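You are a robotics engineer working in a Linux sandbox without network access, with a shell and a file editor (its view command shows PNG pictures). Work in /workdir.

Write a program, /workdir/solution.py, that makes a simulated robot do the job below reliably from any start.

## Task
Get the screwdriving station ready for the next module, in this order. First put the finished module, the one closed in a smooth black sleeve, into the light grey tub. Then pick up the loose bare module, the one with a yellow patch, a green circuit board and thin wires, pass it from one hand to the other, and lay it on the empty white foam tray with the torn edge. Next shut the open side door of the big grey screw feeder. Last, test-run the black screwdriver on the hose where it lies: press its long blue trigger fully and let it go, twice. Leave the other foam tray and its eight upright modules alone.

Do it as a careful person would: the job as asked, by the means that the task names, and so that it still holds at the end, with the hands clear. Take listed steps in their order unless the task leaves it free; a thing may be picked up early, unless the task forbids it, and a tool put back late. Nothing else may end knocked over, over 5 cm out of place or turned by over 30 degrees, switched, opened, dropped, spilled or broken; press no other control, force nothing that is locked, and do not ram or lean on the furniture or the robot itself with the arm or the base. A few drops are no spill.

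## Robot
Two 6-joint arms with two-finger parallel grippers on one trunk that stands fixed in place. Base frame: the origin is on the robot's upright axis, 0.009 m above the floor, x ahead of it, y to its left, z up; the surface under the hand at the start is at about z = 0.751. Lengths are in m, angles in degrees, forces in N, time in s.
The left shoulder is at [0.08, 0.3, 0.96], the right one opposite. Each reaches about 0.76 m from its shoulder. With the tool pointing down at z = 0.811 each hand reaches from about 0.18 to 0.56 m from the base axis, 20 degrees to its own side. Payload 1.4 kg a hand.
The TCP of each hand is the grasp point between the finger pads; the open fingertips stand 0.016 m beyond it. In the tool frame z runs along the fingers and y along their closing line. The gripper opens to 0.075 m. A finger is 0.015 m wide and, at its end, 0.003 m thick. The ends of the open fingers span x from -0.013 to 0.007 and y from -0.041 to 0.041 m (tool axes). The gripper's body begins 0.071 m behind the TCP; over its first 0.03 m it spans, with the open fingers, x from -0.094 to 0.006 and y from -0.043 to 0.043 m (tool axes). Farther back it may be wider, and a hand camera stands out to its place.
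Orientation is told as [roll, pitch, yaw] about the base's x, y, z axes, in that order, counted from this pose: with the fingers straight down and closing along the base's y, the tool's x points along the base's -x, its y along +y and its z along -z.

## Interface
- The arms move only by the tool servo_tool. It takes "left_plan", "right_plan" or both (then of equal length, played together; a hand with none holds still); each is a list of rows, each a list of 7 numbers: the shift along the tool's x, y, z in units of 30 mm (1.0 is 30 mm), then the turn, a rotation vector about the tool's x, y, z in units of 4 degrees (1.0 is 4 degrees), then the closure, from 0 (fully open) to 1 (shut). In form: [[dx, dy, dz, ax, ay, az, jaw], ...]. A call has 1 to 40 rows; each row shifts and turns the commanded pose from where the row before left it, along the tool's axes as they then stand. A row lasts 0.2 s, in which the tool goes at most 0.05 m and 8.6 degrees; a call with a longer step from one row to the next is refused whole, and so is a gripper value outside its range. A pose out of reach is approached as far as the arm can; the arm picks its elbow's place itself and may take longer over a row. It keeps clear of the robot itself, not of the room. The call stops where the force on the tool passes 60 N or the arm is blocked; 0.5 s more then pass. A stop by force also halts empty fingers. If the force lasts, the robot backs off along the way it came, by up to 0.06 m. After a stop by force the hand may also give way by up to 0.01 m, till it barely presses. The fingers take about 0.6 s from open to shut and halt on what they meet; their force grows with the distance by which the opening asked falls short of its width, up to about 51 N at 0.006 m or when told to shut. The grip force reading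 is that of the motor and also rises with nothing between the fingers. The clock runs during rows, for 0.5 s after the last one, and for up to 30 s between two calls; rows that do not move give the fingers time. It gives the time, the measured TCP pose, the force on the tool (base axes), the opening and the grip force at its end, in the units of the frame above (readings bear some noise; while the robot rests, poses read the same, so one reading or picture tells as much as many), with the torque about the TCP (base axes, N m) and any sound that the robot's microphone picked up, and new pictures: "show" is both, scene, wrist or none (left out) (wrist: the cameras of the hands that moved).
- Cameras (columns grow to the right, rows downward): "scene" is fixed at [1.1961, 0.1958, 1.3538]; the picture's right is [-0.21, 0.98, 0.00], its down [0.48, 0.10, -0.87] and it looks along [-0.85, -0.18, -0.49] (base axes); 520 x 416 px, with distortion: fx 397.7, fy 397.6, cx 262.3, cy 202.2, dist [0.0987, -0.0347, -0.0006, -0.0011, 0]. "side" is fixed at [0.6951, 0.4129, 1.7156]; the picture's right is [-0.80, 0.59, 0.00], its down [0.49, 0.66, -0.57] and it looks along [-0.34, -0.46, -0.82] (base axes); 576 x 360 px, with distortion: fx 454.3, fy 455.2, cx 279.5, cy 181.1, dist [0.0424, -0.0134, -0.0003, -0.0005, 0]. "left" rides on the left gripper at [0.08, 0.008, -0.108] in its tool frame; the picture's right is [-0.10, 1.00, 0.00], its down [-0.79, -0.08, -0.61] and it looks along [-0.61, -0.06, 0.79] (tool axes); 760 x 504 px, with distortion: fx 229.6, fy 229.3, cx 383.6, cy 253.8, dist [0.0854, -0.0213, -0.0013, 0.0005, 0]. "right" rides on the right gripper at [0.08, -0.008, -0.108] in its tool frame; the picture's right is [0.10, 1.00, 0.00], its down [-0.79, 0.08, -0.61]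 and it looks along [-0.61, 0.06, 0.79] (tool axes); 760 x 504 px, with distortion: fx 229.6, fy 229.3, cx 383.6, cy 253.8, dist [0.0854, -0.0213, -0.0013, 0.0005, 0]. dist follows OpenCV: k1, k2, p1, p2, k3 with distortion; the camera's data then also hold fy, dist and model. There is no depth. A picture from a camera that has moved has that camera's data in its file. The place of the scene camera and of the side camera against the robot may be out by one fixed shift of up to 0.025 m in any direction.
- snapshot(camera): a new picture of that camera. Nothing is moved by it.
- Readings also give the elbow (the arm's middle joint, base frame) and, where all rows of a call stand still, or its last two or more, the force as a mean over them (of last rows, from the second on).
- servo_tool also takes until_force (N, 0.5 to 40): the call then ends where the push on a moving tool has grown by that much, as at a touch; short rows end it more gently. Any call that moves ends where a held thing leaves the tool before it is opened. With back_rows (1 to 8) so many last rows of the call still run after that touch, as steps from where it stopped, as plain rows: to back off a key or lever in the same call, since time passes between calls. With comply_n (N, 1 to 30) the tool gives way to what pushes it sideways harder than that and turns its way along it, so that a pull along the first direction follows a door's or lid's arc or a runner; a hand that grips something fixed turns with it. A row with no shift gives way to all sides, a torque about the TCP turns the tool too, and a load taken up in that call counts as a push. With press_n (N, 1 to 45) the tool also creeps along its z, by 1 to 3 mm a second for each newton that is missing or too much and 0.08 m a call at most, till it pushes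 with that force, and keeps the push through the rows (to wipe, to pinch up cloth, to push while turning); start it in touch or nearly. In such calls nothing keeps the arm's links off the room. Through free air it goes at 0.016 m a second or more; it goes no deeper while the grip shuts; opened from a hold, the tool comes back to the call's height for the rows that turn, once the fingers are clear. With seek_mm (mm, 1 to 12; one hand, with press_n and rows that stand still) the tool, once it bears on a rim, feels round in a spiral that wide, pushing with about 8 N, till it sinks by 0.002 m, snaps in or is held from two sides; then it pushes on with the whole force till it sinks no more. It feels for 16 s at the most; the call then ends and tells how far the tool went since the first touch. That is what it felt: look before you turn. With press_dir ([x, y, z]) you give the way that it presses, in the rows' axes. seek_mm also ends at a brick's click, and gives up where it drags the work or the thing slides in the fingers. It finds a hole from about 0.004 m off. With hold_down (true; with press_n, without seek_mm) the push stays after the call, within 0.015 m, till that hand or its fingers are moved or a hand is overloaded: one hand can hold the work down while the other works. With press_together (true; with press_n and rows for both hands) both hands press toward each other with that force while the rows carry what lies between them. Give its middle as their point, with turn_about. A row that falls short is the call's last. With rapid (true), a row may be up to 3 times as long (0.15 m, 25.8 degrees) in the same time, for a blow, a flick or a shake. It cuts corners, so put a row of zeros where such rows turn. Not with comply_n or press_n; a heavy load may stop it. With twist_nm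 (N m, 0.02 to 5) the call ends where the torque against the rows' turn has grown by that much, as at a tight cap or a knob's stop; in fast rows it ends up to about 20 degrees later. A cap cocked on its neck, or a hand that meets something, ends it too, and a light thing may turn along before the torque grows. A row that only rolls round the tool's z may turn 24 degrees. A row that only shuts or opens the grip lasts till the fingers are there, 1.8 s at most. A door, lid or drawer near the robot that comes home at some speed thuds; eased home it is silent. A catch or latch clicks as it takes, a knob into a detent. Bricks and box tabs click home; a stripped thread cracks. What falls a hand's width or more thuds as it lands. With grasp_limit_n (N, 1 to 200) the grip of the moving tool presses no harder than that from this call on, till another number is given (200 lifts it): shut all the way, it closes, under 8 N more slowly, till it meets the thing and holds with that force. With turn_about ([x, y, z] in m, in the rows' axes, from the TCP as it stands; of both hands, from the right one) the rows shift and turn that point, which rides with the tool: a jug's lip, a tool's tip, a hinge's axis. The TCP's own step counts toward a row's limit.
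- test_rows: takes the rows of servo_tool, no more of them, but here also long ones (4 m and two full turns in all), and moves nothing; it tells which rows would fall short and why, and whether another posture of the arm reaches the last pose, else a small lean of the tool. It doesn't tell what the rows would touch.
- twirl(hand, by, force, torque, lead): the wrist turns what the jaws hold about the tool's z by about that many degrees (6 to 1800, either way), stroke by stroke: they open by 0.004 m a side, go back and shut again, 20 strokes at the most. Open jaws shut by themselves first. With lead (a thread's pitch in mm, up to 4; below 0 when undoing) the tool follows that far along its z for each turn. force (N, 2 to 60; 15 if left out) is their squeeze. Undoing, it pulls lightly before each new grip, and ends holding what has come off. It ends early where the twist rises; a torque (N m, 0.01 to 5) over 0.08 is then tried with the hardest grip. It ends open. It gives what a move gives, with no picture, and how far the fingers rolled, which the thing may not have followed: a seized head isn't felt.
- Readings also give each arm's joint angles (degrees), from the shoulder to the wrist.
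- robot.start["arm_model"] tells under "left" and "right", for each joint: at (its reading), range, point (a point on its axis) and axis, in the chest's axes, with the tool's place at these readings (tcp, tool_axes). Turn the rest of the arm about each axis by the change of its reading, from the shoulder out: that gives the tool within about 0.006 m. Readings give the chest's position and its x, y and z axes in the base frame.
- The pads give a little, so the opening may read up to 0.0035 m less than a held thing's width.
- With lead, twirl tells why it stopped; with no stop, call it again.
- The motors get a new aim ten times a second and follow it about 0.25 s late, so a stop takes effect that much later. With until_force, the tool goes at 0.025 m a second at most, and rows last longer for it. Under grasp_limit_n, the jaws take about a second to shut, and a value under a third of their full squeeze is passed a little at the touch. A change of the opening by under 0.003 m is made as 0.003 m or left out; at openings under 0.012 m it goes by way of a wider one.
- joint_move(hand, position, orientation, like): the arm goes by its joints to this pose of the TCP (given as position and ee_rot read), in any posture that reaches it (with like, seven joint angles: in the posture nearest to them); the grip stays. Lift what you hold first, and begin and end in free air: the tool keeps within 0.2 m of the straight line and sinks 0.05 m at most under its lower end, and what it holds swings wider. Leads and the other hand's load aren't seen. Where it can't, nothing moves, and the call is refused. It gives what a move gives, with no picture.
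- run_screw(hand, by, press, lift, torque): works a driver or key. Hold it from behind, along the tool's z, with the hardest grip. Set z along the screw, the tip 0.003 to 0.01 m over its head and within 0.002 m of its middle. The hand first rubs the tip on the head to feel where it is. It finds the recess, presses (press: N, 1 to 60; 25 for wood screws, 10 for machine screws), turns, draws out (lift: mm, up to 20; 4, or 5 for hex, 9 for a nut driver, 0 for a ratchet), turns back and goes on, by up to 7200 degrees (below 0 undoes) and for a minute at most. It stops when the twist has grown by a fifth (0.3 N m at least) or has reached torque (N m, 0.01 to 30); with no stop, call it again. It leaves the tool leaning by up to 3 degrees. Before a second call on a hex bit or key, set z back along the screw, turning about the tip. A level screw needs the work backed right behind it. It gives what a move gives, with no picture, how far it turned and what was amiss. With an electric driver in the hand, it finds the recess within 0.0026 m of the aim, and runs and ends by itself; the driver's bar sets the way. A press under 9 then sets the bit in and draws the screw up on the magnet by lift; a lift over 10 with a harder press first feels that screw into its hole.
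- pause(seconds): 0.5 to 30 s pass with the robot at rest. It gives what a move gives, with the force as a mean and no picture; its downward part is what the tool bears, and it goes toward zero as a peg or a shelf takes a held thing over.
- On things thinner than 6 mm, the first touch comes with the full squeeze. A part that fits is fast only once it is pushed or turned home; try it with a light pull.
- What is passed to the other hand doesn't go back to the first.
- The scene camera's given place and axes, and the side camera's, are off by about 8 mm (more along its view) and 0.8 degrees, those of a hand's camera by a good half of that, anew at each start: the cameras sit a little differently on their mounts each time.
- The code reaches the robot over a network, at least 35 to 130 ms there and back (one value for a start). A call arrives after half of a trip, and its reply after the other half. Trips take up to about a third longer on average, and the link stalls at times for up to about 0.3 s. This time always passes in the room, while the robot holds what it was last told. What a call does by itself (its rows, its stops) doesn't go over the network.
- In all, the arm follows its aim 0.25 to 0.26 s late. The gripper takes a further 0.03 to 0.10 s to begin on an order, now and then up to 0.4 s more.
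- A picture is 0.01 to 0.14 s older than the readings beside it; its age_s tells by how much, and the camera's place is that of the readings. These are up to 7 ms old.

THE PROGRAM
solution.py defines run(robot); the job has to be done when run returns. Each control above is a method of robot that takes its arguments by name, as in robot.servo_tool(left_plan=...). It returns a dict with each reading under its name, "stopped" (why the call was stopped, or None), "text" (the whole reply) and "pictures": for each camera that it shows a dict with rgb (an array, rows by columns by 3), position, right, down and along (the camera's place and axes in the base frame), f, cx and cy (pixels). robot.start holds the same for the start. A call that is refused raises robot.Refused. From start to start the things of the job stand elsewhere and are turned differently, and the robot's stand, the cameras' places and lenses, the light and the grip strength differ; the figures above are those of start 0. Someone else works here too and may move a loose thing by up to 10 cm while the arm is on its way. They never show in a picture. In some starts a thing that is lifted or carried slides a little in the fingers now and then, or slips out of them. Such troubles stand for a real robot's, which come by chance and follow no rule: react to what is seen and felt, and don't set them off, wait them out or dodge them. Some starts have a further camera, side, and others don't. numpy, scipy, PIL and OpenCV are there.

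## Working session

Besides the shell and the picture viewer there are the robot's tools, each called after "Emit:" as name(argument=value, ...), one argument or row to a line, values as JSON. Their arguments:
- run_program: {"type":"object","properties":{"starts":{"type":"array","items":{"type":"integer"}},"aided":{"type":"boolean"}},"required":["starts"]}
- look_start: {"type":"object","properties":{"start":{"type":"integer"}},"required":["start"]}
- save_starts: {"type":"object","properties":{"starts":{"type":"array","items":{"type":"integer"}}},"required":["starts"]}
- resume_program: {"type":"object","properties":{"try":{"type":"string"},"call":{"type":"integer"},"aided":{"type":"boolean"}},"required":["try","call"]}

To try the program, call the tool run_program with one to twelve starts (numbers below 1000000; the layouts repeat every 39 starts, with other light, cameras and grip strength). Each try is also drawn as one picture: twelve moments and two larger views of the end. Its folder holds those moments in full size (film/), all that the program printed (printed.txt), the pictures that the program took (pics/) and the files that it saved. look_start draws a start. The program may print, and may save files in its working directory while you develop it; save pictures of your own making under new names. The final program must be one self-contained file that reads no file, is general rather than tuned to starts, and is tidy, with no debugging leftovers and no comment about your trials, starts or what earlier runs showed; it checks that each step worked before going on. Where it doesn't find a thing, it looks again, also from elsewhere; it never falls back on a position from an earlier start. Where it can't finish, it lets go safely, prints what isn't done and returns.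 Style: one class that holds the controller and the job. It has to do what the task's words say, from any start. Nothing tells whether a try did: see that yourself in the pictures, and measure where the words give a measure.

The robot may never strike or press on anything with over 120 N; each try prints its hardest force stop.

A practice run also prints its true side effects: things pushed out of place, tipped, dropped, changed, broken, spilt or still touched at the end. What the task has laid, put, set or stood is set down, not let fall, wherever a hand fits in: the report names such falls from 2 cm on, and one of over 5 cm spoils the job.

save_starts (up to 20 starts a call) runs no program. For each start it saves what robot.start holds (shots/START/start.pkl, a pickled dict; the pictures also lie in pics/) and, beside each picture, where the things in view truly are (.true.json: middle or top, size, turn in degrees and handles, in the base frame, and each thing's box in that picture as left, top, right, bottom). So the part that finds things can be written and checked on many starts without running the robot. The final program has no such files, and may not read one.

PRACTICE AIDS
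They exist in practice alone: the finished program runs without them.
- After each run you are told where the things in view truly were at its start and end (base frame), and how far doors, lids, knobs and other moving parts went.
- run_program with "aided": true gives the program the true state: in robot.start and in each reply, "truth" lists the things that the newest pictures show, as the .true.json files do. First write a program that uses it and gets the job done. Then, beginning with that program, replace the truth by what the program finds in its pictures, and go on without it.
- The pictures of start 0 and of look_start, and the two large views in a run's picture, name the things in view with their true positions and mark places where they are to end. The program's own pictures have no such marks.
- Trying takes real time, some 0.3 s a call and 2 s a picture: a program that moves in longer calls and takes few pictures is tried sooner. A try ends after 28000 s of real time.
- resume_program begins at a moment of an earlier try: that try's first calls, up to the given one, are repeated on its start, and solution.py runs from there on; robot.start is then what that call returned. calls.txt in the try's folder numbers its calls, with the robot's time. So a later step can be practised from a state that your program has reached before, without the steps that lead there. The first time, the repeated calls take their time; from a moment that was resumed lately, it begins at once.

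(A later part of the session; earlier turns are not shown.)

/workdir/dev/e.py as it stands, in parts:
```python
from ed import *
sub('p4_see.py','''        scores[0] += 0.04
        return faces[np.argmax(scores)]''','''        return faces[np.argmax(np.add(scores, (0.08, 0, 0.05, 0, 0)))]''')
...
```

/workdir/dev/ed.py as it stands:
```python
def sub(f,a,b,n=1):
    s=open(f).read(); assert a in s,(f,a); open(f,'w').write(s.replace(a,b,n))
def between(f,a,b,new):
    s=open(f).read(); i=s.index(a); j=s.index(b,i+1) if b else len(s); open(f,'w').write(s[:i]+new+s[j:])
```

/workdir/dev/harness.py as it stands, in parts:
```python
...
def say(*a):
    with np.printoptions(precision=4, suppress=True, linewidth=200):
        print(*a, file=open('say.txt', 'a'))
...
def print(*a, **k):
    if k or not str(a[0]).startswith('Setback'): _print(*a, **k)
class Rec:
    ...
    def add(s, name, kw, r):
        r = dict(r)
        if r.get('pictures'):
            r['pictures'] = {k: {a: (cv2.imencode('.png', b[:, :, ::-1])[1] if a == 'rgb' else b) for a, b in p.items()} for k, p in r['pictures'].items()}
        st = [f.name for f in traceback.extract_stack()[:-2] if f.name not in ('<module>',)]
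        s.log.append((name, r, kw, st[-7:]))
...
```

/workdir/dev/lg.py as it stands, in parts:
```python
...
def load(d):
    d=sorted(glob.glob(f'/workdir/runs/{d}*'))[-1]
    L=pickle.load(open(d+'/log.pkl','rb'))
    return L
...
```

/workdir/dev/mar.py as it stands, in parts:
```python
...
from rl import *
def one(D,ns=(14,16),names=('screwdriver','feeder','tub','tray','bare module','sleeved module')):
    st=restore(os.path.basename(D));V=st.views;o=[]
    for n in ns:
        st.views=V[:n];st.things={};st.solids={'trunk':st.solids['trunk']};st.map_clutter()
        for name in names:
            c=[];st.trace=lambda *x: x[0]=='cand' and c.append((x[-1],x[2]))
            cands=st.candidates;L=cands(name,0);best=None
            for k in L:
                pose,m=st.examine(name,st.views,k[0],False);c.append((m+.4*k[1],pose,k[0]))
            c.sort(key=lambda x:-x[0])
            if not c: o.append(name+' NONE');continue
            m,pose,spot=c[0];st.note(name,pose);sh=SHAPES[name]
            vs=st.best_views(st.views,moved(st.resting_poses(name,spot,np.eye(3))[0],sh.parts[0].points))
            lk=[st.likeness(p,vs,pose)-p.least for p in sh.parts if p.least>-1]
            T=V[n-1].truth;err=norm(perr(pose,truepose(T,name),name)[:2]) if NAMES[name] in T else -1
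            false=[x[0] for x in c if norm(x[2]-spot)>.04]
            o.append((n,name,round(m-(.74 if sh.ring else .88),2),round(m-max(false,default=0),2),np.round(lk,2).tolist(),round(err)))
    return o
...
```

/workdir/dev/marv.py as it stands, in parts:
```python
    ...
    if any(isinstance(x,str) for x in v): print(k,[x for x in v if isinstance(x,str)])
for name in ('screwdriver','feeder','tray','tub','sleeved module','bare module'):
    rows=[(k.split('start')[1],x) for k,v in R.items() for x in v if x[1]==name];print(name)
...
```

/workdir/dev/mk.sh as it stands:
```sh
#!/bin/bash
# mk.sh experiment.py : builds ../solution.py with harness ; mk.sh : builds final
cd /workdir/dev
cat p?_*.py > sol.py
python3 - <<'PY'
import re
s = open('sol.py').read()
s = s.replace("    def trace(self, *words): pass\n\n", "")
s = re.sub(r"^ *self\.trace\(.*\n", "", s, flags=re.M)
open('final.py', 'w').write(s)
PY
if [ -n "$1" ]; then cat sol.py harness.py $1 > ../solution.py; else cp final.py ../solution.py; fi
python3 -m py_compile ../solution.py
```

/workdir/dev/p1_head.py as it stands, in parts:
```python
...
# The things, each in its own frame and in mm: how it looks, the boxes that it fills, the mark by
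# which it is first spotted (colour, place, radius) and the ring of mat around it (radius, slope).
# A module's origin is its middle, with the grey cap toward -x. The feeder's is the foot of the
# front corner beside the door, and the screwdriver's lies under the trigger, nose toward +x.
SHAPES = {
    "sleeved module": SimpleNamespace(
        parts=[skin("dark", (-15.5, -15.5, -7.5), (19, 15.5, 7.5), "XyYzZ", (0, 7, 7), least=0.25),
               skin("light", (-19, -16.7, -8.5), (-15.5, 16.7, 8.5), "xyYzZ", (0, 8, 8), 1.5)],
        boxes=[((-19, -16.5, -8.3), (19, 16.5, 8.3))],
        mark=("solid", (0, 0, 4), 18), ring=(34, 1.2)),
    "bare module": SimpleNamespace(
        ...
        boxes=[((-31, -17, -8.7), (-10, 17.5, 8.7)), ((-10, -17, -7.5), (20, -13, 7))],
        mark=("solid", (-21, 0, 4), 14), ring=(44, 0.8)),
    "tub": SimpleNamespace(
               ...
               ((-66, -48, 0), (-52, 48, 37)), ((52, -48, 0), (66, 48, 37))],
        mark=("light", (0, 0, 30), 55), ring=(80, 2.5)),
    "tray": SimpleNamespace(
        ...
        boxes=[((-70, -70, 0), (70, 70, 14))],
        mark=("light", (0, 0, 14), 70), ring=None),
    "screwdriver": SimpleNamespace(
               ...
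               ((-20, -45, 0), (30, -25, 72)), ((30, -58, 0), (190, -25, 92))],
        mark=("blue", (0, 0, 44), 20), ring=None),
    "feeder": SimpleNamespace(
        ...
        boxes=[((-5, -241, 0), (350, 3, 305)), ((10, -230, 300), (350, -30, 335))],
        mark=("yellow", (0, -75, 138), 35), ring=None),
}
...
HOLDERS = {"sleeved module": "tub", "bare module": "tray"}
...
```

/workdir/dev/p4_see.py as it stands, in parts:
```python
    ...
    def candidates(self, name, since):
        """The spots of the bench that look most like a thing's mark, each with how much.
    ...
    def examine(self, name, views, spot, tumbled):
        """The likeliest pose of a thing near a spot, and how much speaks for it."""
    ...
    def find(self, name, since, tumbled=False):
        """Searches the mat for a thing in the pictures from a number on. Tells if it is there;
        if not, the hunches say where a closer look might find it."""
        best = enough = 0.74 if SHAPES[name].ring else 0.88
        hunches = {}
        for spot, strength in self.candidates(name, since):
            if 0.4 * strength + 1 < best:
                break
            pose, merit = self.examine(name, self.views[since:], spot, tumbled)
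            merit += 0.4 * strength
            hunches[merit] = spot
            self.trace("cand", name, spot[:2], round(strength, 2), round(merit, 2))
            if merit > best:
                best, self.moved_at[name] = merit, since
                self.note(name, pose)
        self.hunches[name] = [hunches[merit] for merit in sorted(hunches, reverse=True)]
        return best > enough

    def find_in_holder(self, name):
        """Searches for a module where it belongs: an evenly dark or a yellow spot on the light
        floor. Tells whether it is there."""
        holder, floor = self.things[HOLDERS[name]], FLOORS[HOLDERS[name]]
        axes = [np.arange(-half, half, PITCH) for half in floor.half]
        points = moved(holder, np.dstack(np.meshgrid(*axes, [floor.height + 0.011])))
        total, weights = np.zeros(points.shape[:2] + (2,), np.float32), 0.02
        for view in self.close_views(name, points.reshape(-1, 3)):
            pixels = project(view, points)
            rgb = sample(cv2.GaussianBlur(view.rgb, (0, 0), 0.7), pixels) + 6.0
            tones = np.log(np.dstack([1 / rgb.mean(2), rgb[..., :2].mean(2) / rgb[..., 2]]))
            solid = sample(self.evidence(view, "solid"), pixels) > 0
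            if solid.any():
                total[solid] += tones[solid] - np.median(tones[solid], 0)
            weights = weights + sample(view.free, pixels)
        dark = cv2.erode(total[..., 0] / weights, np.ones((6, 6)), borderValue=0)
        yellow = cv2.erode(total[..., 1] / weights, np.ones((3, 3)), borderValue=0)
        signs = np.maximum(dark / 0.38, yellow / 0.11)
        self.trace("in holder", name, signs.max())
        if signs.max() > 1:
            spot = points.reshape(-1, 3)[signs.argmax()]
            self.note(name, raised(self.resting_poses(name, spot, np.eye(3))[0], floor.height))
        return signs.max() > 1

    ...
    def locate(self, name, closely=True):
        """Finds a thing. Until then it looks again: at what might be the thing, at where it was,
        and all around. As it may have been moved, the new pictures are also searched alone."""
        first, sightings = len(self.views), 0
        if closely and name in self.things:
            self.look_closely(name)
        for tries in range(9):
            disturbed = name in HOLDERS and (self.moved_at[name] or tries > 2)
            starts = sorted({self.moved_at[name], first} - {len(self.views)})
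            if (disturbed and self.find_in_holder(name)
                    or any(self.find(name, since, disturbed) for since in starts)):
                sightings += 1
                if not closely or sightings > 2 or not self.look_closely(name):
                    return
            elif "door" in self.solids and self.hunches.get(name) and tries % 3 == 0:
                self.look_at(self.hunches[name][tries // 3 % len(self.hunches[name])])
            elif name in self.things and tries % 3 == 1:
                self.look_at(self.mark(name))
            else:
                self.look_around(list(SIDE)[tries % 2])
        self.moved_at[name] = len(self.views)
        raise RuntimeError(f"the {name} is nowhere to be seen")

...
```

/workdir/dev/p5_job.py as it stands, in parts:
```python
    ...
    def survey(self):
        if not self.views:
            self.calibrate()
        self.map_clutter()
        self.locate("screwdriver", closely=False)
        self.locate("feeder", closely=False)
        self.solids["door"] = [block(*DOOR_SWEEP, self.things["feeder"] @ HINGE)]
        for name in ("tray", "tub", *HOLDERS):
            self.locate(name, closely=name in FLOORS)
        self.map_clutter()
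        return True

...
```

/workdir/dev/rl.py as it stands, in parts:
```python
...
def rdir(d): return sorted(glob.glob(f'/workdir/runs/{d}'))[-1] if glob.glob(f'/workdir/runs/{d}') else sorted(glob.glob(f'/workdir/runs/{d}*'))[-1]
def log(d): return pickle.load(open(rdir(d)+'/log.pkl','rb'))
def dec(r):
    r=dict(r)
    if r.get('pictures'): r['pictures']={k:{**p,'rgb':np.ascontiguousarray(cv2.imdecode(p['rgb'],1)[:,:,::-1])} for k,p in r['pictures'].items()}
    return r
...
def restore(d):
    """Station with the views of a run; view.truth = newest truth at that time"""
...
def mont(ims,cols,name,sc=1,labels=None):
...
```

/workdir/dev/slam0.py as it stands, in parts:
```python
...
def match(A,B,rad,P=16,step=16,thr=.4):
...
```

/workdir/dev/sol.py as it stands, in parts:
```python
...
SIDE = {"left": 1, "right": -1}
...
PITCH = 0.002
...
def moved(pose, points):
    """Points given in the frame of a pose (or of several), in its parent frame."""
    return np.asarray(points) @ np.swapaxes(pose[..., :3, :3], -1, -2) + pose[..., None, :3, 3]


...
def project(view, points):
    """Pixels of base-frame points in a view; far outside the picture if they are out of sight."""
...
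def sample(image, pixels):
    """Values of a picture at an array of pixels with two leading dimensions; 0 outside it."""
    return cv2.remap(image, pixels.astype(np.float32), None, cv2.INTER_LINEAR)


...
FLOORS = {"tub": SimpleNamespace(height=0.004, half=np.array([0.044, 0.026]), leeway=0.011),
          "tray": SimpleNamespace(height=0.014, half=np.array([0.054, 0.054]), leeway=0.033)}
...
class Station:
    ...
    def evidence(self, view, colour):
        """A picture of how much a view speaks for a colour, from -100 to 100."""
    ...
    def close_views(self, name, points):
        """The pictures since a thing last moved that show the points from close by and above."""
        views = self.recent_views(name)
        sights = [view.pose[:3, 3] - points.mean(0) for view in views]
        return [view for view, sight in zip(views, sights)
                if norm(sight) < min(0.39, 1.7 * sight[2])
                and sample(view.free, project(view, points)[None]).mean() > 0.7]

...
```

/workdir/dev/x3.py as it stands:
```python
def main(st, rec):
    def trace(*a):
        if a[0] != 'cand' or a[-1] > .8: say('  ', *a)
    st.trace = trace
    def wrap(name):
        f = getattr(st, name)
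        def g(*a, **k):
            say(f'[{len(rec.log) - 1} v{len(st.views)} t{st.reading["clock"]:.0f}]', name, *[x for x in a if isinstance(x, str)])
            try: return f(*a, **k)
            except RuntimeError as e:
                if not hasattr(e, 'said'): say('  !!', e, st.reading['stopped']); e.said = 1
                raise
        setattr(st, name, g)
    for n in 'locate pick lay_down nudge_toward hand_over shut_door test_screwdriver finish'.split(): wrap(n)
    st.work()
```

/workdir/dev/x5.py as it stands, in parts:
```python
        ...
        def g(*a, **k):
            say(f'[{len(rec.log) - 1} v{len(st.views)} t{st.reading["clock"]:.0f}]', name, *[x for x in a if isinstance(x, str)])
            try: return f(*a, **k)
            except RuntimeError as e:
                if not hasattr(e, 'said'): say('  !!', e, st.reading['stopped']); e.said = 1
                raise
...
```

```bash
cd /workdir/dev && python3 - <<'EOF'
from ed import *
sub('p1_head.py','''# which it is first spotted (colour, place, radius) and the ring of mat around it (radius, slope).
# A module's origin is its middle, with the grey cap toward -x. The feeder's is the foot of the
# front corner beside the door, and the screwdriver's lies under the trigger, nose toward +x.
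''','''# which it is first spotted (colour, place, radius), the ring of mat around it (radius, slope) and
# the merit that is enough to count it as found. A module's origin is its middle, with the grey cap
# toward -x. The feeder's is the foot of the front corner beside the door, and the screwdriver's
# lies under the trigger, nose toward +x.
''')
sub('p1_head.py','ring=(34, 1.2))','ring=(34, 1.2), enough=0.55)')
sub('p1_head.py','ring=(44, 0.8))','ring=(44, 0.8), enough=0.55)')
sub('p1_head.py','ring=(80, 2.5))','ring=(80, 2.5), enough=0.7)')
sub('p1_head.py','(0, 0, 14), 70), ring=None)','(0, 0, 14), 70), ring=None, enough=0.98)')
sub('p1_head.py','(0, 0, 44), 20), ring=None)','(0, 0, 44), 20), ring=None, enough=0.85)')
sub('p1_head.py','138), 35), ring=None)','138), 35), ring=None, enough=0.85)')
sub('p4_see.py','best = enough = 0.74 if SHAPES[name].ring else 0.88','best = enough = SHAPES[name].enough + 0.19 * tumbled')
sub('p4_see.py','disturbed = name in HOLDERS and (self.moved_at[name] or tries > 2)','disturbed = name in HOLDERS and (self.moved_at[name] > 0 or tries > 2)')
sub('p5_job.py','''for name in ("tray", "tub", *HOLDERS):''','''for name in ("tray", "tub", "bare module", "sleeved module"):''')
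sub('mar.py',"'feeder','tub','tray'","'feeder','tray','tub'")
EOF
./mk.sh x3.py; cat > late.py <<'EOF'
# merit of tray / tub / screwdriver at their later locates
from rl import *
import re
Ds={};R=[]
for D in sorted(glob.glob('/workdir/runs/*/state.pkl')):
    D=os.path.dirname(D);b=os.path.basename(D)
    if int(b[:3])>=int(sys.argv[2]): Ds[b.split('start')[-1]]=b
for b in list(Ds.values())[int(sys.argv[1])::2]:
    st=restore(b);V=st.views;T=dict(st.things)
    for k in HOLDERS: st.things.pop(k,None)
    for l in open(rdir(b)+'/say.txt'):
        m=re.match(r'\[\d+ v(\d+) t(\d+)\] locate (tray|tub|screwdriver)',l)
        if m and int(m[2])>90 and int(m[1])<60:
            name=m[3];st.views=V[:int(m[1])]
            c=[(mm+.4*k,k) for spot,k in st.candidates(name,0)[:2] for pose,mm in [st.examine(name,st.views,spot,False)]]
            R.append((name,round(max(c,default=(0,0))[0],2),b[9:]))
pickle.dump(R,open(f'/tmp/late{sys.argv[1]}.pkl','wb'))
EOF
export OMP_NUM_THREADS=1 OPENBLAS_NUM_THREADS=1; (timeout 570 python3 late.py 0 21 & timeout 570 python3 late.py 1 21; wait); python3 -c "
import pickle
R=sum((pickle.load(open(f'/tmp/late{k}.pkl','rb')) for k in (0,1)),[])
for n in ('tray','tub','screwdriver'):
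    s=sorted((m,b) for k,m,b in R if k==n);print(n,len(s),s[len(s)//2][0],' '.join(f'{m}({b})' for m,b in s[:8]))
"
```

```text
tray 65 1.31 1.25(510) 1.26(1414) 1.26(406) 1.26(442) 1.27(1894) 1.27(328) 1.28(1774) 1.28(35)
tub 58 1.26 0.95(17) 1.01(13) 1.11(34) 1.13(2174) 1.13(2254) 1.13(442) 1.14(1414) 1.14(15)
screwdriver 57 1.17 0.98(82) 1.06(33) 1.08(36) 1.09(28) 1.1(15) 1.11(38) 1.12(17) 1.12(23)
```

```bash
cd /workdir/dev && cat > inh.py <<'EOF'
# in-holder tone maps, with and without the module
from rl import *
import re
def tones(st,name,views):
    holder, floor = st.things[HOLDERS[name]], FLOORS[HOLDERS[name]]
    axes = [np.arange(-half, half, PITCH) for half in floor.half]
    points = moved(holder, np.dstack(np.meshgrid(*axes, [floor.height + 0.011])))
    total, weights = np.zeros(points.shape[:2] + (2,), np.float32), 0.02
    st.views=views;st.moved_at[name]=0;vs=st.close_views(name, points.reshape(-1, 3));st.views=st.V;im=0
    for view in vs:
        pixels = project(view, points)
        rgb = sample(cv2.GaussianBlur(view.rgb, (0, 0), 0.7), pixels) + 6.0
        t = np.log(np.dstack([1 / rgb.mean(2), rgb[..., :2].mean(2) / rgb[..., 2]]))
        solid = sample(st.evidence(view, "solid"), pixels) > 0
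        if solid.any(): total[solid] += t[solid] - np.median(t[solid], 0)
        weights = weights + sample(view.free, pixels);im=im+(rgb-6)/len(vs)
    return (total/weights[...,None],im.astype(np.uint8),len(vs)) if vs else None
Ds={};R=[]
for D in sorted(glob.glob('/workdir/runs/*/state.pkl')):
    D=os.path.dirname(D);b=os.path.basename(D)
    if int(b[:3])>=int(sys.argv[2]) and ('shut_door' in open(D+'/say.txt').read() and 'lay_down' in open(D+'/say.txt').read() or '510' in b): Ds[b.split('start')[-1]]=b
for b in list(Ds.values())[int(sys.argv[1])::2]:
    st=restore(b);V=st.V=st.views
    ev=[(int(m[1]),m[2]) for l in open(rdir(b)+'/say.txt') for m in [re.match(r'\[\d+ v(\d+) t\d+\] (.*)',l)] if m]
    for name,h in HOLDERS.items():
        ks=[i for i,(v,w) in enumerate(ev) if w.startswith('lay_down') and w.endswith(h)]
        a=ev[ks[-1]][0] if ks else 50 if '510' in b else 16
        R.append((b,name,0,tones(st,name,V[:a]))); R.append((b,name,0,tones(st,name,V[14:16])))
        if ks and ks[-1]+2<len(ev): R.append((b,name,1,tones(st,name,V[ev[ks[-1]+1][0]:ev[ks[-1]+2][0]])))
pickle.dump([r for r in R if r[3]],open(f'/tmp/inh{sys.argv[1]}.pkl','wb'))
EOF
cat > inhv.py <<'EOF'
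from rl import *
R=sum((pickle.load(open(f'/tmp/inh{k}.pkl','rb')) for k in (0,1)),[])
E=lambda x,k:cv2.erode(x,np.ones((k,k)),borderValue=0)
G=lambda x,s:cv2.GaussianBlur(x,(0,0),s,borderType=cv2.BORDER_CONSTANT)
F={'now':lambda t:max(E(t[...,0],6).max()/.38,E(t[...,1],3).max()/.11),'d6':lambda t:E(t[...,0],6).max(),'y3':lambda t:E(t[...,1],3).max(),'d3':lambda t:E(t[...,0],3).max(),'g4':lambda t:G(t[...,0],4).max(),'g6':lambda t:G(t[...,0],6).max(),
 'rel':lambda t:G(np.maximum(t[...,0]-np.percentile(t[...,0],85),0),4).max(),'rel2':lambda t:G(t[...,0],5).max()/(.1+np.percentile(t[...,0],80)),'rel3':lambda t:G(t[...,0],5).max()-np.percentile(G(t[...,0],5),70)}
for name in HOLDERS:
    print(name)
    for k,f in F.items():
        p=sorted((round(float(f(r[3][0])),2),r[0][9:]) for r in R if r[1]==name and r[2]);n=sorted(((round(float(f(r[3][0])),2),r[0][9:]) for r in R if r[1]==name and not r[2]),reverse=True)
        print('  ',k,len(p),'pos',' '.join(f'{a}({b})' for a,b in p[:5]),'med',p[len(p)//2][0],'| neg',' '.join(f'{a}({b})' for a,b in n[:5]),'med',n[len(n)//2][0])
EOF
export OMP_NUM_THREADS=1 OPENBLAS_NUM_THREADS=1; (timeout 570 python3 inh.py 0 12 & timeout 570 python3 inh.py 1 12; wait); python3 inhv.py
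```

```text
sleeved module
   now 69 pos 1.39(26) 1.44(32) 1.44(453) 1.48(601) 1.49(10) med 1.74 | neg 0.65(1414) 0.62(10) 0.6(33) 0.6(13) 0.48(38) med 0.24
   d6 69 pos 0.53(26) 0.55(32) 0.55(453) 0.56(601) 0.57(10) med 0.66 | neg 0.25(1414) 0.23(33) 0.23(13) 0.23(10) 0.18(38) med 0.09
   y3 69 pos 0.0(17) 0.0(21) 0.0(34) 0.0(364) 0.01(1) med 0.01 | neg 0.04(315) 0.02(82) 0.02(453) 0.02(453) 0.02(27) med 0.0
   d3 69 pos 0.65(26) 0.68(279) 0.69(29) 0.7(453) 0.7(78) med 0.82 | neg 0.4(33) 0.36(15) 0.34(23) 0.34(2174) 0.33(37) med 0.2
   g4 69 pos 0.53(453) 0.54(10) 0.55(26) 0.55(29) 0.55(633) med 0.63 | neg 1.31(33) 0.64(247) 0.22(453) 0.2(258) 0.19(10) med 0.09
   g6 69 pos 0.43(633) 0.44(10) 0.44(29) 0.44(38) 0.44(453) med 0.51 | neg 0.59(33) 0.3(247) 0.13(10) 0.12(1414) 0.11(453) med 0.05
   rel 69 pos 0.05(28) 0.06(18) 0.06(247) 0.06(279) 0.07(1054) med 0.09 | neg 1.27(33) 0.6(247) 0.19(453) 0.17(258) 0.13(24) med 0.04
   rel2 69 pos 0.79(13) 0.79(21) 0.8(279) 0.8(28) 0.8(3) med 0.85 | neg 3.41(33) 2.22(247) 0.94(453) 0.77(258) 0.66(1414) med 0.38
   rel3 69 pos 0.27(10) 0.27(26) 0.27(453) 0.28(29) 0.29(13) med 0.33 | neg 0.74(33) 0.39(247) 0.13(453) 0.1(258) 0.1(1414) med 0.05
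bare module
   now 68 pos 0.55(432) 1.34(9) 1.37(14) 1.44(406) 1.52(633) med 2.26 | neg 0.7(27) 0.69(85) 0.67(258) 0.66(36) 0.66(36) med 0.41
   d6 68 pos 0.12(1894) 0.14(23) 0.15(237) 0.16(15) 0.16(258) med 0.25 | neg 0.27(27) 0.26(85) 0.25(453) 0.25(36) 0.25(36) med 0.16
   y3 68 pos 0.03(432) 0.15(14) 0.15(9) 0.16(406) 0.17(633) med 0.25 | neg 0.06(453) 0.05(82) 0.05(82) 0.05(453) 0.05(27) med 0.03
   d3 68 pos 0.49(11) 0.49(2) 0.52(10) 0.52(9) 0.53(432) med 0.69 | neg 0.85(2) 0.76(80) 0.58(36) 0.58(36) 0.56(364) med 0.37
   g4 68 pos 0.33(1) 0.33(11) 0.33(5) 0.33(9) 0.34(13) med 0.44 | neg 1.98(1334) 1.98(1334) 0.92(80) 0.36(2) 0.27(36) med 0.19
   g6 68 pos 0.2(432) 0.27(13) 0.27(5) 0.28(11) 0.28(2) med 0.35 | neg 0.91(1334) 0.91(1334) 0.47(80) 0.21(36) 0.21(36) med 0.14
   rel 68 pos 0.13(9) 0.14(1) 0.14(11) 0.15(5) 0.17(13) med 0.23 | neg 1.98(1334) 1.98(1334) 0.9(80) 0.27(2) 0.13(85) med 0.08
   rel2 68 pos 0.89(5) 0.89(9) 0.93(36) 0.94(2) 0.96(1) med 1.24 | neg 5.36(1334) 5.36(1334) 2.01(80) 0.9(453) 0.84(82) med 0.66
   rel3 68 pos 0.19(5) 0.2(36) 0.2(9) 0.21(1) 0.22(11) med 0.29 | neg 1.23(1334) 1.23(1334) 0.55(80) 0.18(36) 0.18(36) med 0.13
```

```bash
cd /workdir/dev && cat >> inhv.py <<'EOF'
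B=[r for r in R if r[1]=='bare module']
n=sorted((r for r in B if not r[2]),key=lambda r:-F['g6'](r[3][0]))[:8];p=sorted((r for r in B if r[2]),key=lambda r:F['g6'](r[3][0]))[:4]+sorted((r for r in B if r[2]),key=lambda r:F['y3'](r[3][0]))[1:5]
ims=[];lab=[]
for S in (n,p):
    ims+=[r[3][1] for r in S]+[np.clip(100+150*r[3][0][...,0],0,255).astype(np.uint8) for r in S];lab+=[f'{r[0][9:]} n{r[3][2]}' for r in S]+['%.2f'%F['g6'](r[3][0]) for r in S]
mont(ims,8,'o',2.8,lab)
EOF
python3 inhv.py >/dev/null
```

```text
(no output)
```

View /workdir/v/o.png

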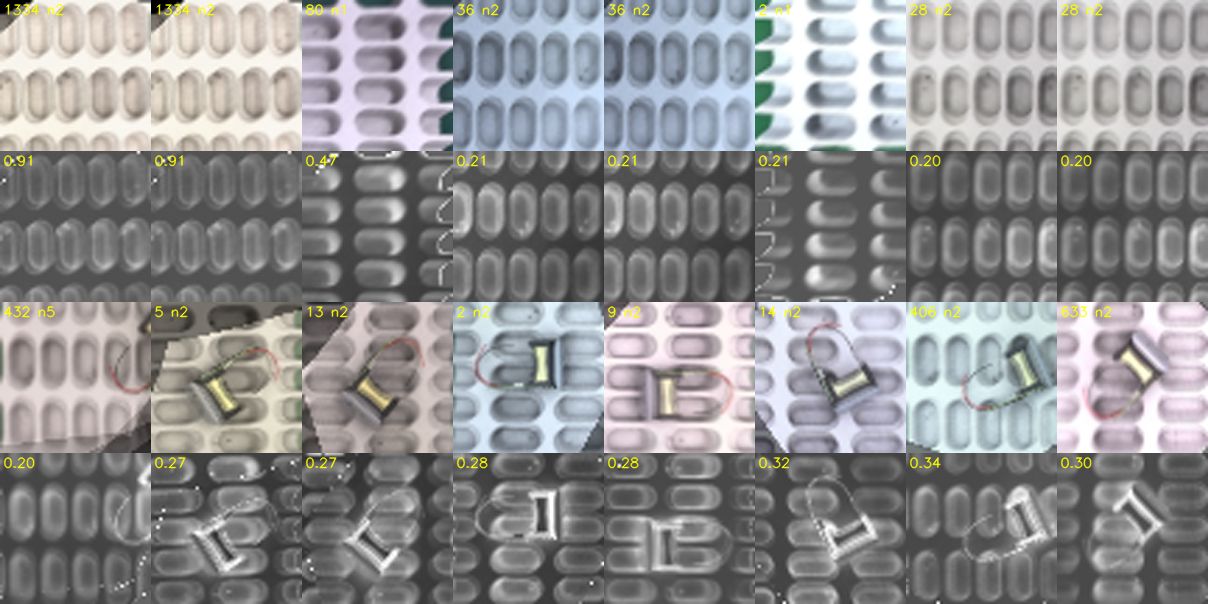

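Emit:
save_starts(
  starts=[3000,3001,3002,3003,3004,3005,3006,3007,3008,3009,3010,3011,3012,3013,3014,3015,3016,3017,3018,510],
)

```text
shots/3000: start.pkl, pics/000_scene.true.json, pics/000_right.true.json, pics/000_left.true.json, pics/000_side.true.json
shots/3001: start.pkl, pics/000_scene.true.json, pics/000_right.true.json, pics/000_left.true.json, pics/000_side.true.json
shots/3002: start.pkl, pics/000_scene.true.json, pics/000_right.true.json, pics/000_left.true.json, pics/000_side.true.json
shots/3003: start.pkl, pics/000_scene.true.json, pics/000_right.true.json, pics/000_left.true.json, pics/000_side.true.json
shots/3004: start.pkl, pics/000_scene.true.json, pics/000_right.true.json, pics/000_left.true.json, pics/000_side.true.json
shots/3005: start.pkl, pics/000_scene.true.json, pics/000_right.true.json, pics/000_left.true.json, pics/000_side.true.json
shots/3006: start.pkl, pics/000_scene.true.json, pics/000_right.true.json, pics/000_left.true.json, pics/000_side.true.json
shots/3007: start.pkl, pics/000_scene.true.json, pics/000_right.true.json, pics/000_left.true.json, pics/000_side.true.json
shots/3008: start.pkl, pics/000_scene.true.json, pics/000_right.true.json, pics/000_left.true.json, pics/000_side.true.json
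shots/3009: start.pkl, pics/000_scene.true.json, pics/000_right.true.json, pics/000_left.true.json, pics/000_side.true.json
shots/3010: start.pkl, pics/000_scene.true.json, pics/000_right.true.json, pics/000_left.true.json, pics/000_side.true.json
shots/3011: start.pkl, pics/000_scene.true.json, pics/000_right.true.json, pics/000_left.true.json, pics/000_side.true.json
shots/3012: start.pkl, pics/000_scene.true.json, pics/000_right.true.json, pics/000_left.true.json, pics/000_side.true.json
shots/3013: start.pkl, pics/000_scene.true.json, pics/000_right.true.json, pics/000_left.true.json, pics/000_side.true.json
shots/3014: start.pkl, pics/000_scene.true.json, pics/000_right.true.json, pics/000_left.true.json, pics/000_side.true.json
shots/3015: start.pkl, pics/000_scene.true.json, pics/000_right.true.json, pics/000_left.true.json, pics/000_side.true.json
shots/3016: start.pkl, pics/000_scene.true.json, pics/000_right.true.json, pics/000_left.true.json, pics/000_side.true.json
shots/3017: start.pkl, pics/000_scene.true.json, pics/000_right.true.json, pics/000_left.true.json, pics/000_side.true.json
shots/3018: start.pkl, pics/000_scene.true.json, pics/000_right.true.json, pics/000_left.true.json, pics/000_side.true.json
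shots/510: start.pkl, pics/000_scene.true.json, pics/000_right.true.json, pics/000_left.true.json, pics/000_side.true.json
```

```bash
cd /workdir/dev && cat > cam.py <<'EOF'
# camera statistics of start pictures
from rl import *
C=pickle.load(open('/tmp/cam.pkl','rb')) if os.path.exists('/tmp/cam.pkl') else {}
def stats(rgb):
    f=cv2.GaussianBlur(rgb.astype(np.float32),(0,0),1.5)+1;r,g,b=cv2.split(f)
    m=(g>1.1*r)&(g>.9*b)&(b>.8*r);m[300:]=0;m[:,:200]=0;m[:,560:]=0;m=cv2.erode(m.astype(np.uint8),np.ones((9,9)))>0
    if m.sum()<300: return np.full(6,np.nan)
    G=rgb[...,1].astype(np.float32);noise=np.median(abs(G-cv2.GaussianBlur(G,(0,0),1))[m])/np.median(g[m])
    e=lambda s:np.percentile(np.hypot(*np.gradient(cv2.GaussianBlur(G,(0,0),s))),99.7)
    return np.array([np.median(g[m]),np.median((g/r)[m]),np.median((g/b)[m]),noise,e(.5)/e(2),np.median(g[440:500,330:430])])
for d in glob.glob('/workdir/shots/*'):
    k=int(os.path.basename(d))
    if k not in C: s=pickle.load(open(d+'/start.pkl','rb'));C[k]={h:stats(s['pictures'][h]['rgb']) for h in SIDE}
ran=set()
for d in glob.glob('/workdir/runs/*/log.pkl'):
    try: k=int(d.split('start')[-1].split('/')[0])
    except ValueError: continue
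    ran.add(k)
    if k not in C:
        try: s=dec(pickle.load(open(d,'rb'))[0][1]);C[k]={h:stats(s['pictures'][h]['rgb']) for h in SIDE}
        except Exception as e: pass
pickle.dump(C,open('/tmp/cam.pkl','wb'));print(len(C))
for j,n in enumerate(['mat g','g/r','g/b','noise','sharp','body']):
    s=sorted((float(v[h][j]),f"{k}{h[0]}{'*'*(k in ran)}") for k,v in C.items() for h in SIDE if v[h][j]==v[h][j]);f=lambda L:' '.join(f'{a:.3g}({b})' for a,b in L)
    print(n,f(s[:6]),'... %.3g ...'%s[len(s)//2][0],f(s[-6:]))
EOF
python3 cam.py
```

```text
95
mat g 56.9(247r*) 58.5(3001r) 59(13r*) 63.3(3r*) 64.2(237r*) 64.7(3009l) ... 88.5 ... 120(406r*) 129(1414r*) 135(510r*) 140(22l*) 148(1454r*) 158(3014r)
g/r 1.34(453l*) 1.37(2174l*) 1.37(3000l) 1.37(41r*) 1.37(442r*) 1.37(14l*) ... 1.63 ... 1.97(11l*) 1.97(68r*) 1.97(510r*) 1.98(237r*) 2.17(1414l*) 2.31(3014r)
g/b 0.993(3r*) 0.995(80l*) 1.01(6r*) 1.03(3018r) 1.03(320r*) 1.03(13r*) ... 1.32 ... 1.79(2r*) 1.86(81l*) 1.87(31r*) 1.99(11r*) 2.13(3014r) 2.17(68r*)
noise 0.00291(22l*) 0.00338(30l*) 0.0034(50r*) 0.00354(2174r*) 0.00363(3015l) 0.00363(2254r*) ... 0.00691 ... 0.016(33r*) 0.0161(3009l) 0.0162(247r*) 0.0165(35l*) 0.0192(17l*) 0.0205(13r*)
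sharp 1.74(26l*) 1.77(3002l) 1.78(41l*) 1.79(3008l) 1.81(35r*) 1.83(3006l) ... 2.32 ... 2.9(12r*) 2.9(82r*) 2.93(563r*) 2.94(471r*) 2.98(18r*) 2.98(15r*)
body 26.3(2r*) 28.9(2254l*) 29.3(364r*) 30.5(247r*) 32.7(31r*) 32.7(41r*) ... 45 ... 70.5(1454r*) 70.7(3014r) 73(30l*) 73.6(38l*) 74.9(320r*) 100(510r*)
```

Emit:
save_starts(
  starts=[3019,3020,3021,3022,3023,3024,3025,3026,3027,3028,3029,3030,3031,3032,3033,3034,3035,3036,3037,3038],
)

```text
shots/3019: start.pkl, pics/000_scene.true.json, pics/000_right.true.json, pics/000_left.true.json, pics/000_side.true.json
shots/3020: start.pkl, pics/000_scene.true.json, pics/000_right.true.json, pics/000_left.true.json, pics/000_side.true.json
shots/3021: start.pkl, pics/000_scene.true.json, pics/000_right.true.json, pics/000_left.true.json, pics/000_side.true.json
shots/3022: start.pkl, pics/000_scene.true.json, pics/000_right.true.json, pics/000_left.true.json, pics/000_side.true.json
shots/3023: start.pkl, pics/000_scene.true.json, pics/000_right.true.json, pics/000_left.true.json, pics/000_side.true.json
shots/3024: start.pkl, pics/000_scene.true.json, pics/000_right.true.json, pics/000_left.true.json, pics/000_side.true.json
shots/3025: start.pkl, pics/000_scene.true.json, pics/000_right.true.json, pics/000_left.true.json, pics/000_side.true.json
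shots/3026: start.pkl, pics/000_scene.true.json, pics/000_right.true.json, pics/000_left.true.json, pics/000_side.true.json
shots/3027: start.pkl, pics/000_scene.true.json, pics/000_right.true.json, pics/000_left.true.json, pics/000_side.true.json
shots/3028: start.pkl, pics/000_scene.true.json, pics/000_right.true.json, pics/000_left.true.json, pics/000_side.true.json
shots/3029: start.pkl, pics/000_scene.true.json, pics/000_right.true.json, pics/000_left.true.json, pics/000_side.true.json
shots/3030: start.pkl, pics/000_scene.true.json, pics/000_right.true.json, pics/000_left.true.json, pics/000_side.true.json
shots/3031: start.pkl, pics/000_scene.true.json, pics/000_right.true.json, pics/000_left.true.json, pics/000_side.true.json
shots/3032: start.pkl, pics/000_scene.true.json, pics/000_right.true.json, pics/000_left.true.json, pics/000_side.true.json
shots/3033: start.pkl, pics/000_scene.true.json, pics/000_right.true.json, pics/000_left.true.json, pics/000_side.true.json
shots/3034: start.pkl, pics/000_scene.true.json, pics/000_right.true.json, pics/000_left.true.json, pics/000_side.true.json
shots/3035: start.pkl, pics/000_scene.true.json, pics/000_right.true.json, pics/000_left.true.json, pics/000_side.true.json
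shots/3036: start.pkl, pics/000_scene.true.json, pics/000_right.true.json, pics/000_left.true.json, pics/000_side.true.json
shots/3037: start.pkl, pics/000_scene.true.json, pics/000_right.true.json, pics/000_left.true.json, pics/000_side.true.json
shots/3038: start.pkl, pics/000_scene.true.json, pics/000_right.true.json, pics/000_left.true.json, pics/000_side.true.json
```

Emit:
save_starts(
  starts=[3039,3040,3041,3042,3043,3044,3045,3046,3047,3048,3049,3050,3051,3052,3053,3054,3055,3056,3057,3058],
)

```text
shots/3039: start.pkl, pics/000_scene.true.json, pics/000_right.true.json, pics/000_left.true.json, pics/000_side.true.json
shots/3040: start.pkl, pics/000_scene.true.json, pics/000_right.true.json, pics/000_left.true.json, pics/000_side.true.json
shots/3041: start.pkl, pics/000_scene.true.json, pics/000_right.true.json, pics/000_left.true.json, pics/000_side.true.json
shots/3042: start.pkl, pics/000_scene.true.json, pics/000_right.true.json, pics/000_left.true.json, pics/000_side.true.json
shots/3043: start.pkl, pics/000_scene.true.json, pics/000_right.true.json, pics/000_left.true.json, pics/000_side.true.json
shots/3044: start.pkl, pics/000_scene.true.json, pics/000_right.true.json, pics/000_left.true.json, pics/000_side.true.json
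shots/3045: start.pkl, pics/000_scene.true.json, pics/000_right.true.json, pics/000_left.true.json, pics/000_side.true.json
shots/3046: start.pkl, pics/000_scene.true.json, pics/000_right.true.json, pics/000_left.true.json, pics/000_side.true.json
shots/3047: start.pkl, pics/000_scene.true.json, pics/000_right.true.json, pics/000_left.true.json, pics/000_side.true.json
shots/3048: start.pkl, pics/000_scene.true.json, pics/000_right.true.json, pics/000_left.true.json, pics/000_side.true.json
shots/3049: start.pkl, pics/000_scene.true.json, pics/000_right.true.json, pics/000_left.true.json, pics/000_side.true.json
shots/3050: start.pkl, pics/000_scene.true.json, pics/000_right.true.json, pics/000_left.true.json, pics/000_side.true.json
shots/3051: start.pkl, pics/000_scene.true.json, pics/000_right.true.json, pics/000_left.true.json, pics/000_side.true.json
shots/3052: start.pkl, pics/000_scene.true.json, pics/000_right.true.json, pics/000_left.true.json, pics/000_side.true.json
shots/3053: start.pkl, pics/000_scene.true.json, pics/000_right.true.json, pics/000_left.true.json, pics/000_side.true.json
shots/3054: start.pkl, pics/000_scene.true.json, pics/000_right.true.json, pics/000_left.true.json, pics/000_side.true.json
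shots/3055: start.pkl, pics/000_scene.true.json, pics/000_right.true.json, pics/000_left.true.json, pics/000_side.true.json
shots/3056: start.pkl, pics/000_scene.true.json, pics/000_right.true.json, pics/000_left.true.json, pics/000_side.true.json
shots/3057: start.pkl, pics/000_scene.true.json, pics/000_right.true.json, pics/000_left.true.json, pics/000_side.true.json
shots/3058: start.pkl, pics/000_scene.true.json, pics/000_right.true.json, pics/000_left.true.json, pics/000_side.true.json
```

Emit:
save_starts(
  starts=[3059,3060,3061,3062,3063,3064,3065,3066,3067,3068,3069,3070,3071,3072,3073,3074,3075,3076,3077,3078],
)

```text
shots/3059: start.pkl, pics/000_scene.true.json, pics/000_right.true.json, pics/000_left.true.json, pics/000_side.true.json
shots/3060: start.pkl, pics/000_scene.true.json, pics/000_right.true.json, pics/000_left.true.json, pics/000_side.true.json
shots/3061: start.pkl, pics/000_scene.true.json, pics/000_right.true.json, pics/000_left.true.json, pics/000_side.true.json
shots/3062: start.pkl, pics/000_scene.true.json, pics/000_right.true.json, pics/000_left.true.json, pics/000_side.true.json
shots/3063: start.pkl, pics/000_scene.true.json, pics/000_right.true.json, pics/000_left.true.json, pics/000_side.true.json
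shots/3064: start.pkl, pics/000_scene.true.json, pics/000_right.true.json, pics/000_left.true.json, pics/000_side.true.json
shots/3065: start.pkl, pics/000_scene.true.json, pics/000_right.true.json, pics/000_left.true.json, pics/000_side.true.json
shots/3066: start.pkl, pics/000_scene.true.json, pics/000_right.true.json, pics/000_left.true.json, pics/000_side.true.json
shots/3067: start.pkl, pics/000_scene.true.json, pics/000_right.true.json, pics/000_left.true.json, pics/000_side.true.json
shots/3068: start.pkl, pics/000_scene.true.json, pics/000_right.true.json, pics/000_left.true.json, pics/000_side.true.json
shots/3069: start.pkl, pics/000_scene.true.json, pics/000_right.true.json, pics/000_left.true.json, pics/000_side.true.json
shots/3070: start.pkl, pics/000_scene.true.json, pics/000_right.true.json, pics/000_left.true.json, pics/000_side.true.json
shots/3071: start.pkl, pics/000_scene.true.json, pics/000_right.true.json, pics/000_left.true.json, pics/000_side.true.json
shots/3072: start.pkl, pics/000_scene.true.json, pics/000_right.true.json, pics/000_left.true.json, pics/000_side.true.json
shots/3073: start.pkl, pics/000_scene.true.json, pics/000_right.true.json, pics/000_left.true.json, pics/000_side.true.json
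shots/3074: start.pkl, pics/000_scene.true.json, pics/000_right.true.json, pics/000_left.true.json, pics/000_side.true.json
shots/3075: start.pkl, pics/000_scene.true.json, pics/000_right.true.json, pics/000_left.true.json, pics/000_side.true.json
shots/3076: start.pkl, pics/000_scene.true.json, pics/000_right.true.json, pics/000_left.true.json, pics/000_side.true.json
shots/3077: start.pkl, pics/000_scene.true.json, pics/000_right.true.json, pics/000_left.true.json, pics/000_side.true.json
shots/3078: start.pkl, pics/000_scene.true.json, pics/000_right.true.json, pics/000_left.true.json, pics/000_side.true.json
```

Emit:
save_starts(
  starts=[3079,3080,3081,3082,3083,3084,3085,3086,3087,3088,3089,3090,3091,3092,3093,3094,3095,3096,3097,3098],
)

```text
shots/3079: start.pkl, pics/000_scene.true.json, pics/000_right.true.json, pics/000_left.true.json, pics/000_side.true.json
shots/3080: start.pkl, pics/000_scene.true.json, pics/000_right.true.json, pics/000_left.true.json, pics/000_side.true.json
shots/3081: start.pkl, pics/000_scene.true.json, pics/000_right.true.json, pics/000_left.true.json, pics/000_side.true.json
shots/3082: start.pkl, pics/000_scene.true.json, pics/000_right.true.json, pics/000_left.true.json, pics/000_side.true.json
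shots/3083: start.pkl, pics/000_scene.true.json, pics/000_right.true.json, pics/000_left.true.json, pics/000_side.true.json
shots/3084: start.pkl, pics/000_scene.true.json, pics/000_right.true.json, pics/000_left.true.json, pics/000_side.true.json
shots/3085: start.pkl, pics/000_scene.true.json, pics/000_right.true.json, pics/000_left.true.json, pics/000_side.true.json
shots/3086: start.pkl, pics/000_scene.true.json, pics/000_right.true.json, pics/000_left.true.json, pics/000_side.true.json
shots/3087: start.pkl, pics/000_scene.true.json, pics/000_right.true.json, pics/000_left.true.json, pics/000_side.true.json
shots/3088: start.pkl, pics/000_scene.true.json, pics/000_right.true.json, pics/000_left.true.json, pics/000_side.true.json
shots/3089: start.pkl, pics/000_scene.true.json, pics/000_right.true.json, pics/000_left.true.json, pics/000_side.true.json
shots/3090: start.pkl, pics/000_scene.true.json, pics/000_right.true.json, pics/000_left.true.json, pics/000_side.true.json
shots/3091: start.pkl, pics/000_scene.true.json, pics/000_right.true.json, pics/000_left.true.json, pics/000_side.true.json
shots/3092: start.pkl, pics/000_scene.true.json, pics/000_right.true.json, pics/000_left.true.json, pics/000_side.true.json
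shots/3093: start.pkl, pics/000_scene.true.json, pics/000_right.true.json, pics/000_left.true.json, pics/000_side.true.json
shots/3094: start.pkl, pics/000_scene.true.json, pics/000_right.true.json, pics/000_left.true.json, pics/000_side.true.json
shots/3095: start.pkl, pics/000_scene.true.json, pics/000_right.true.json, pics/000_left.true.json, pics/000_side.true.json
shots/3096: start.pkl, pics/000_scene.true.json, pics/000_right.true.json, pics/000_left.true.json, pics/000_side.true.json
shots/3097: start.pkl, pics/000_scene.true.json, pics/000_right.true.json, pics/000_left.true.json, pics/000_side.true.json
shots/3098: start.pkl, pics/000_scene.true.json, pics/000_right.true.json, pics/000_left.true.json, pics/000_side.true.json
```

```bash
cd /workdir/dev; python3 cam.py; python3 - <<'EOF'
from ed import *
sub('p4_see.py','np.maximum(dark / 0.38, yellow / 0.11)','np.maximum(dark / 0.38, yellow / 0.095)')
EOF
./mk.sh x3.py
```

```text
175
mat g 55.7(3029r) 56.9(247r*) 58.5(3001r) 59(13r*) 60(3056r) 60.4(3052l) ... 87.2 ... 135(3073r) 135(510r*) 140(22l*) 148(1454r*) 158(3014r) 162(3092r)
g/r 1.23(3073r) 1.27(3053r) 1.33(3048l) 1.34(453l*) 1.35(3072r) 1.35(3092l) ... 1.63 ... 2.07(3077r) 2.1(3071l) 2.12(3061r) 2.17(1414l*) 2.2(3038r) 2.31(3014r)
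g/b 0.993(3r*) 0.995(80l*) 1.01(3089l) 1.01(6r*) 1.02(3049r) 1.03(3018r) ... 1.31 ... 1.89(3092r) 1.95(3038r) 1.99(11r*) 2.12(3091r) 2.13(3014r) 2.17(68r*)
noise 0.00291(22l*) 0.00338(30l*) 0.0034(50r*) 0.00354(2174r*) 0.00363(3015l) 0.00363(2254r*) ... 0.0073 ... 0.0172(3034l) 0.0181(3029r) 0.0185(3081r) 0.0192(17l*) 0.0205(13r*) 0.0211(3056r)
sharp 1.74(26l*) 1.77(3002l) 1.78(41l*) 1.79(3008l) 1.81(35r*) 1.81(3061l) ... 2.28 ... 2.9(12r*) 2.9(82r*) 2.93(563r*) 2.94(471r*) 2.98(18r*) 2.98(15r*)
body 26.3(2r*) 27.9(3051l) 28.9(2254l*) 29.3(364r*) 30.5(247r*) 30.6(3070r) ... 44.6 ... 71.4(3067l) 73(30l*) 73.6(38l*) 74.9(320r*) 75.1(3036l) 100(510r*)
```

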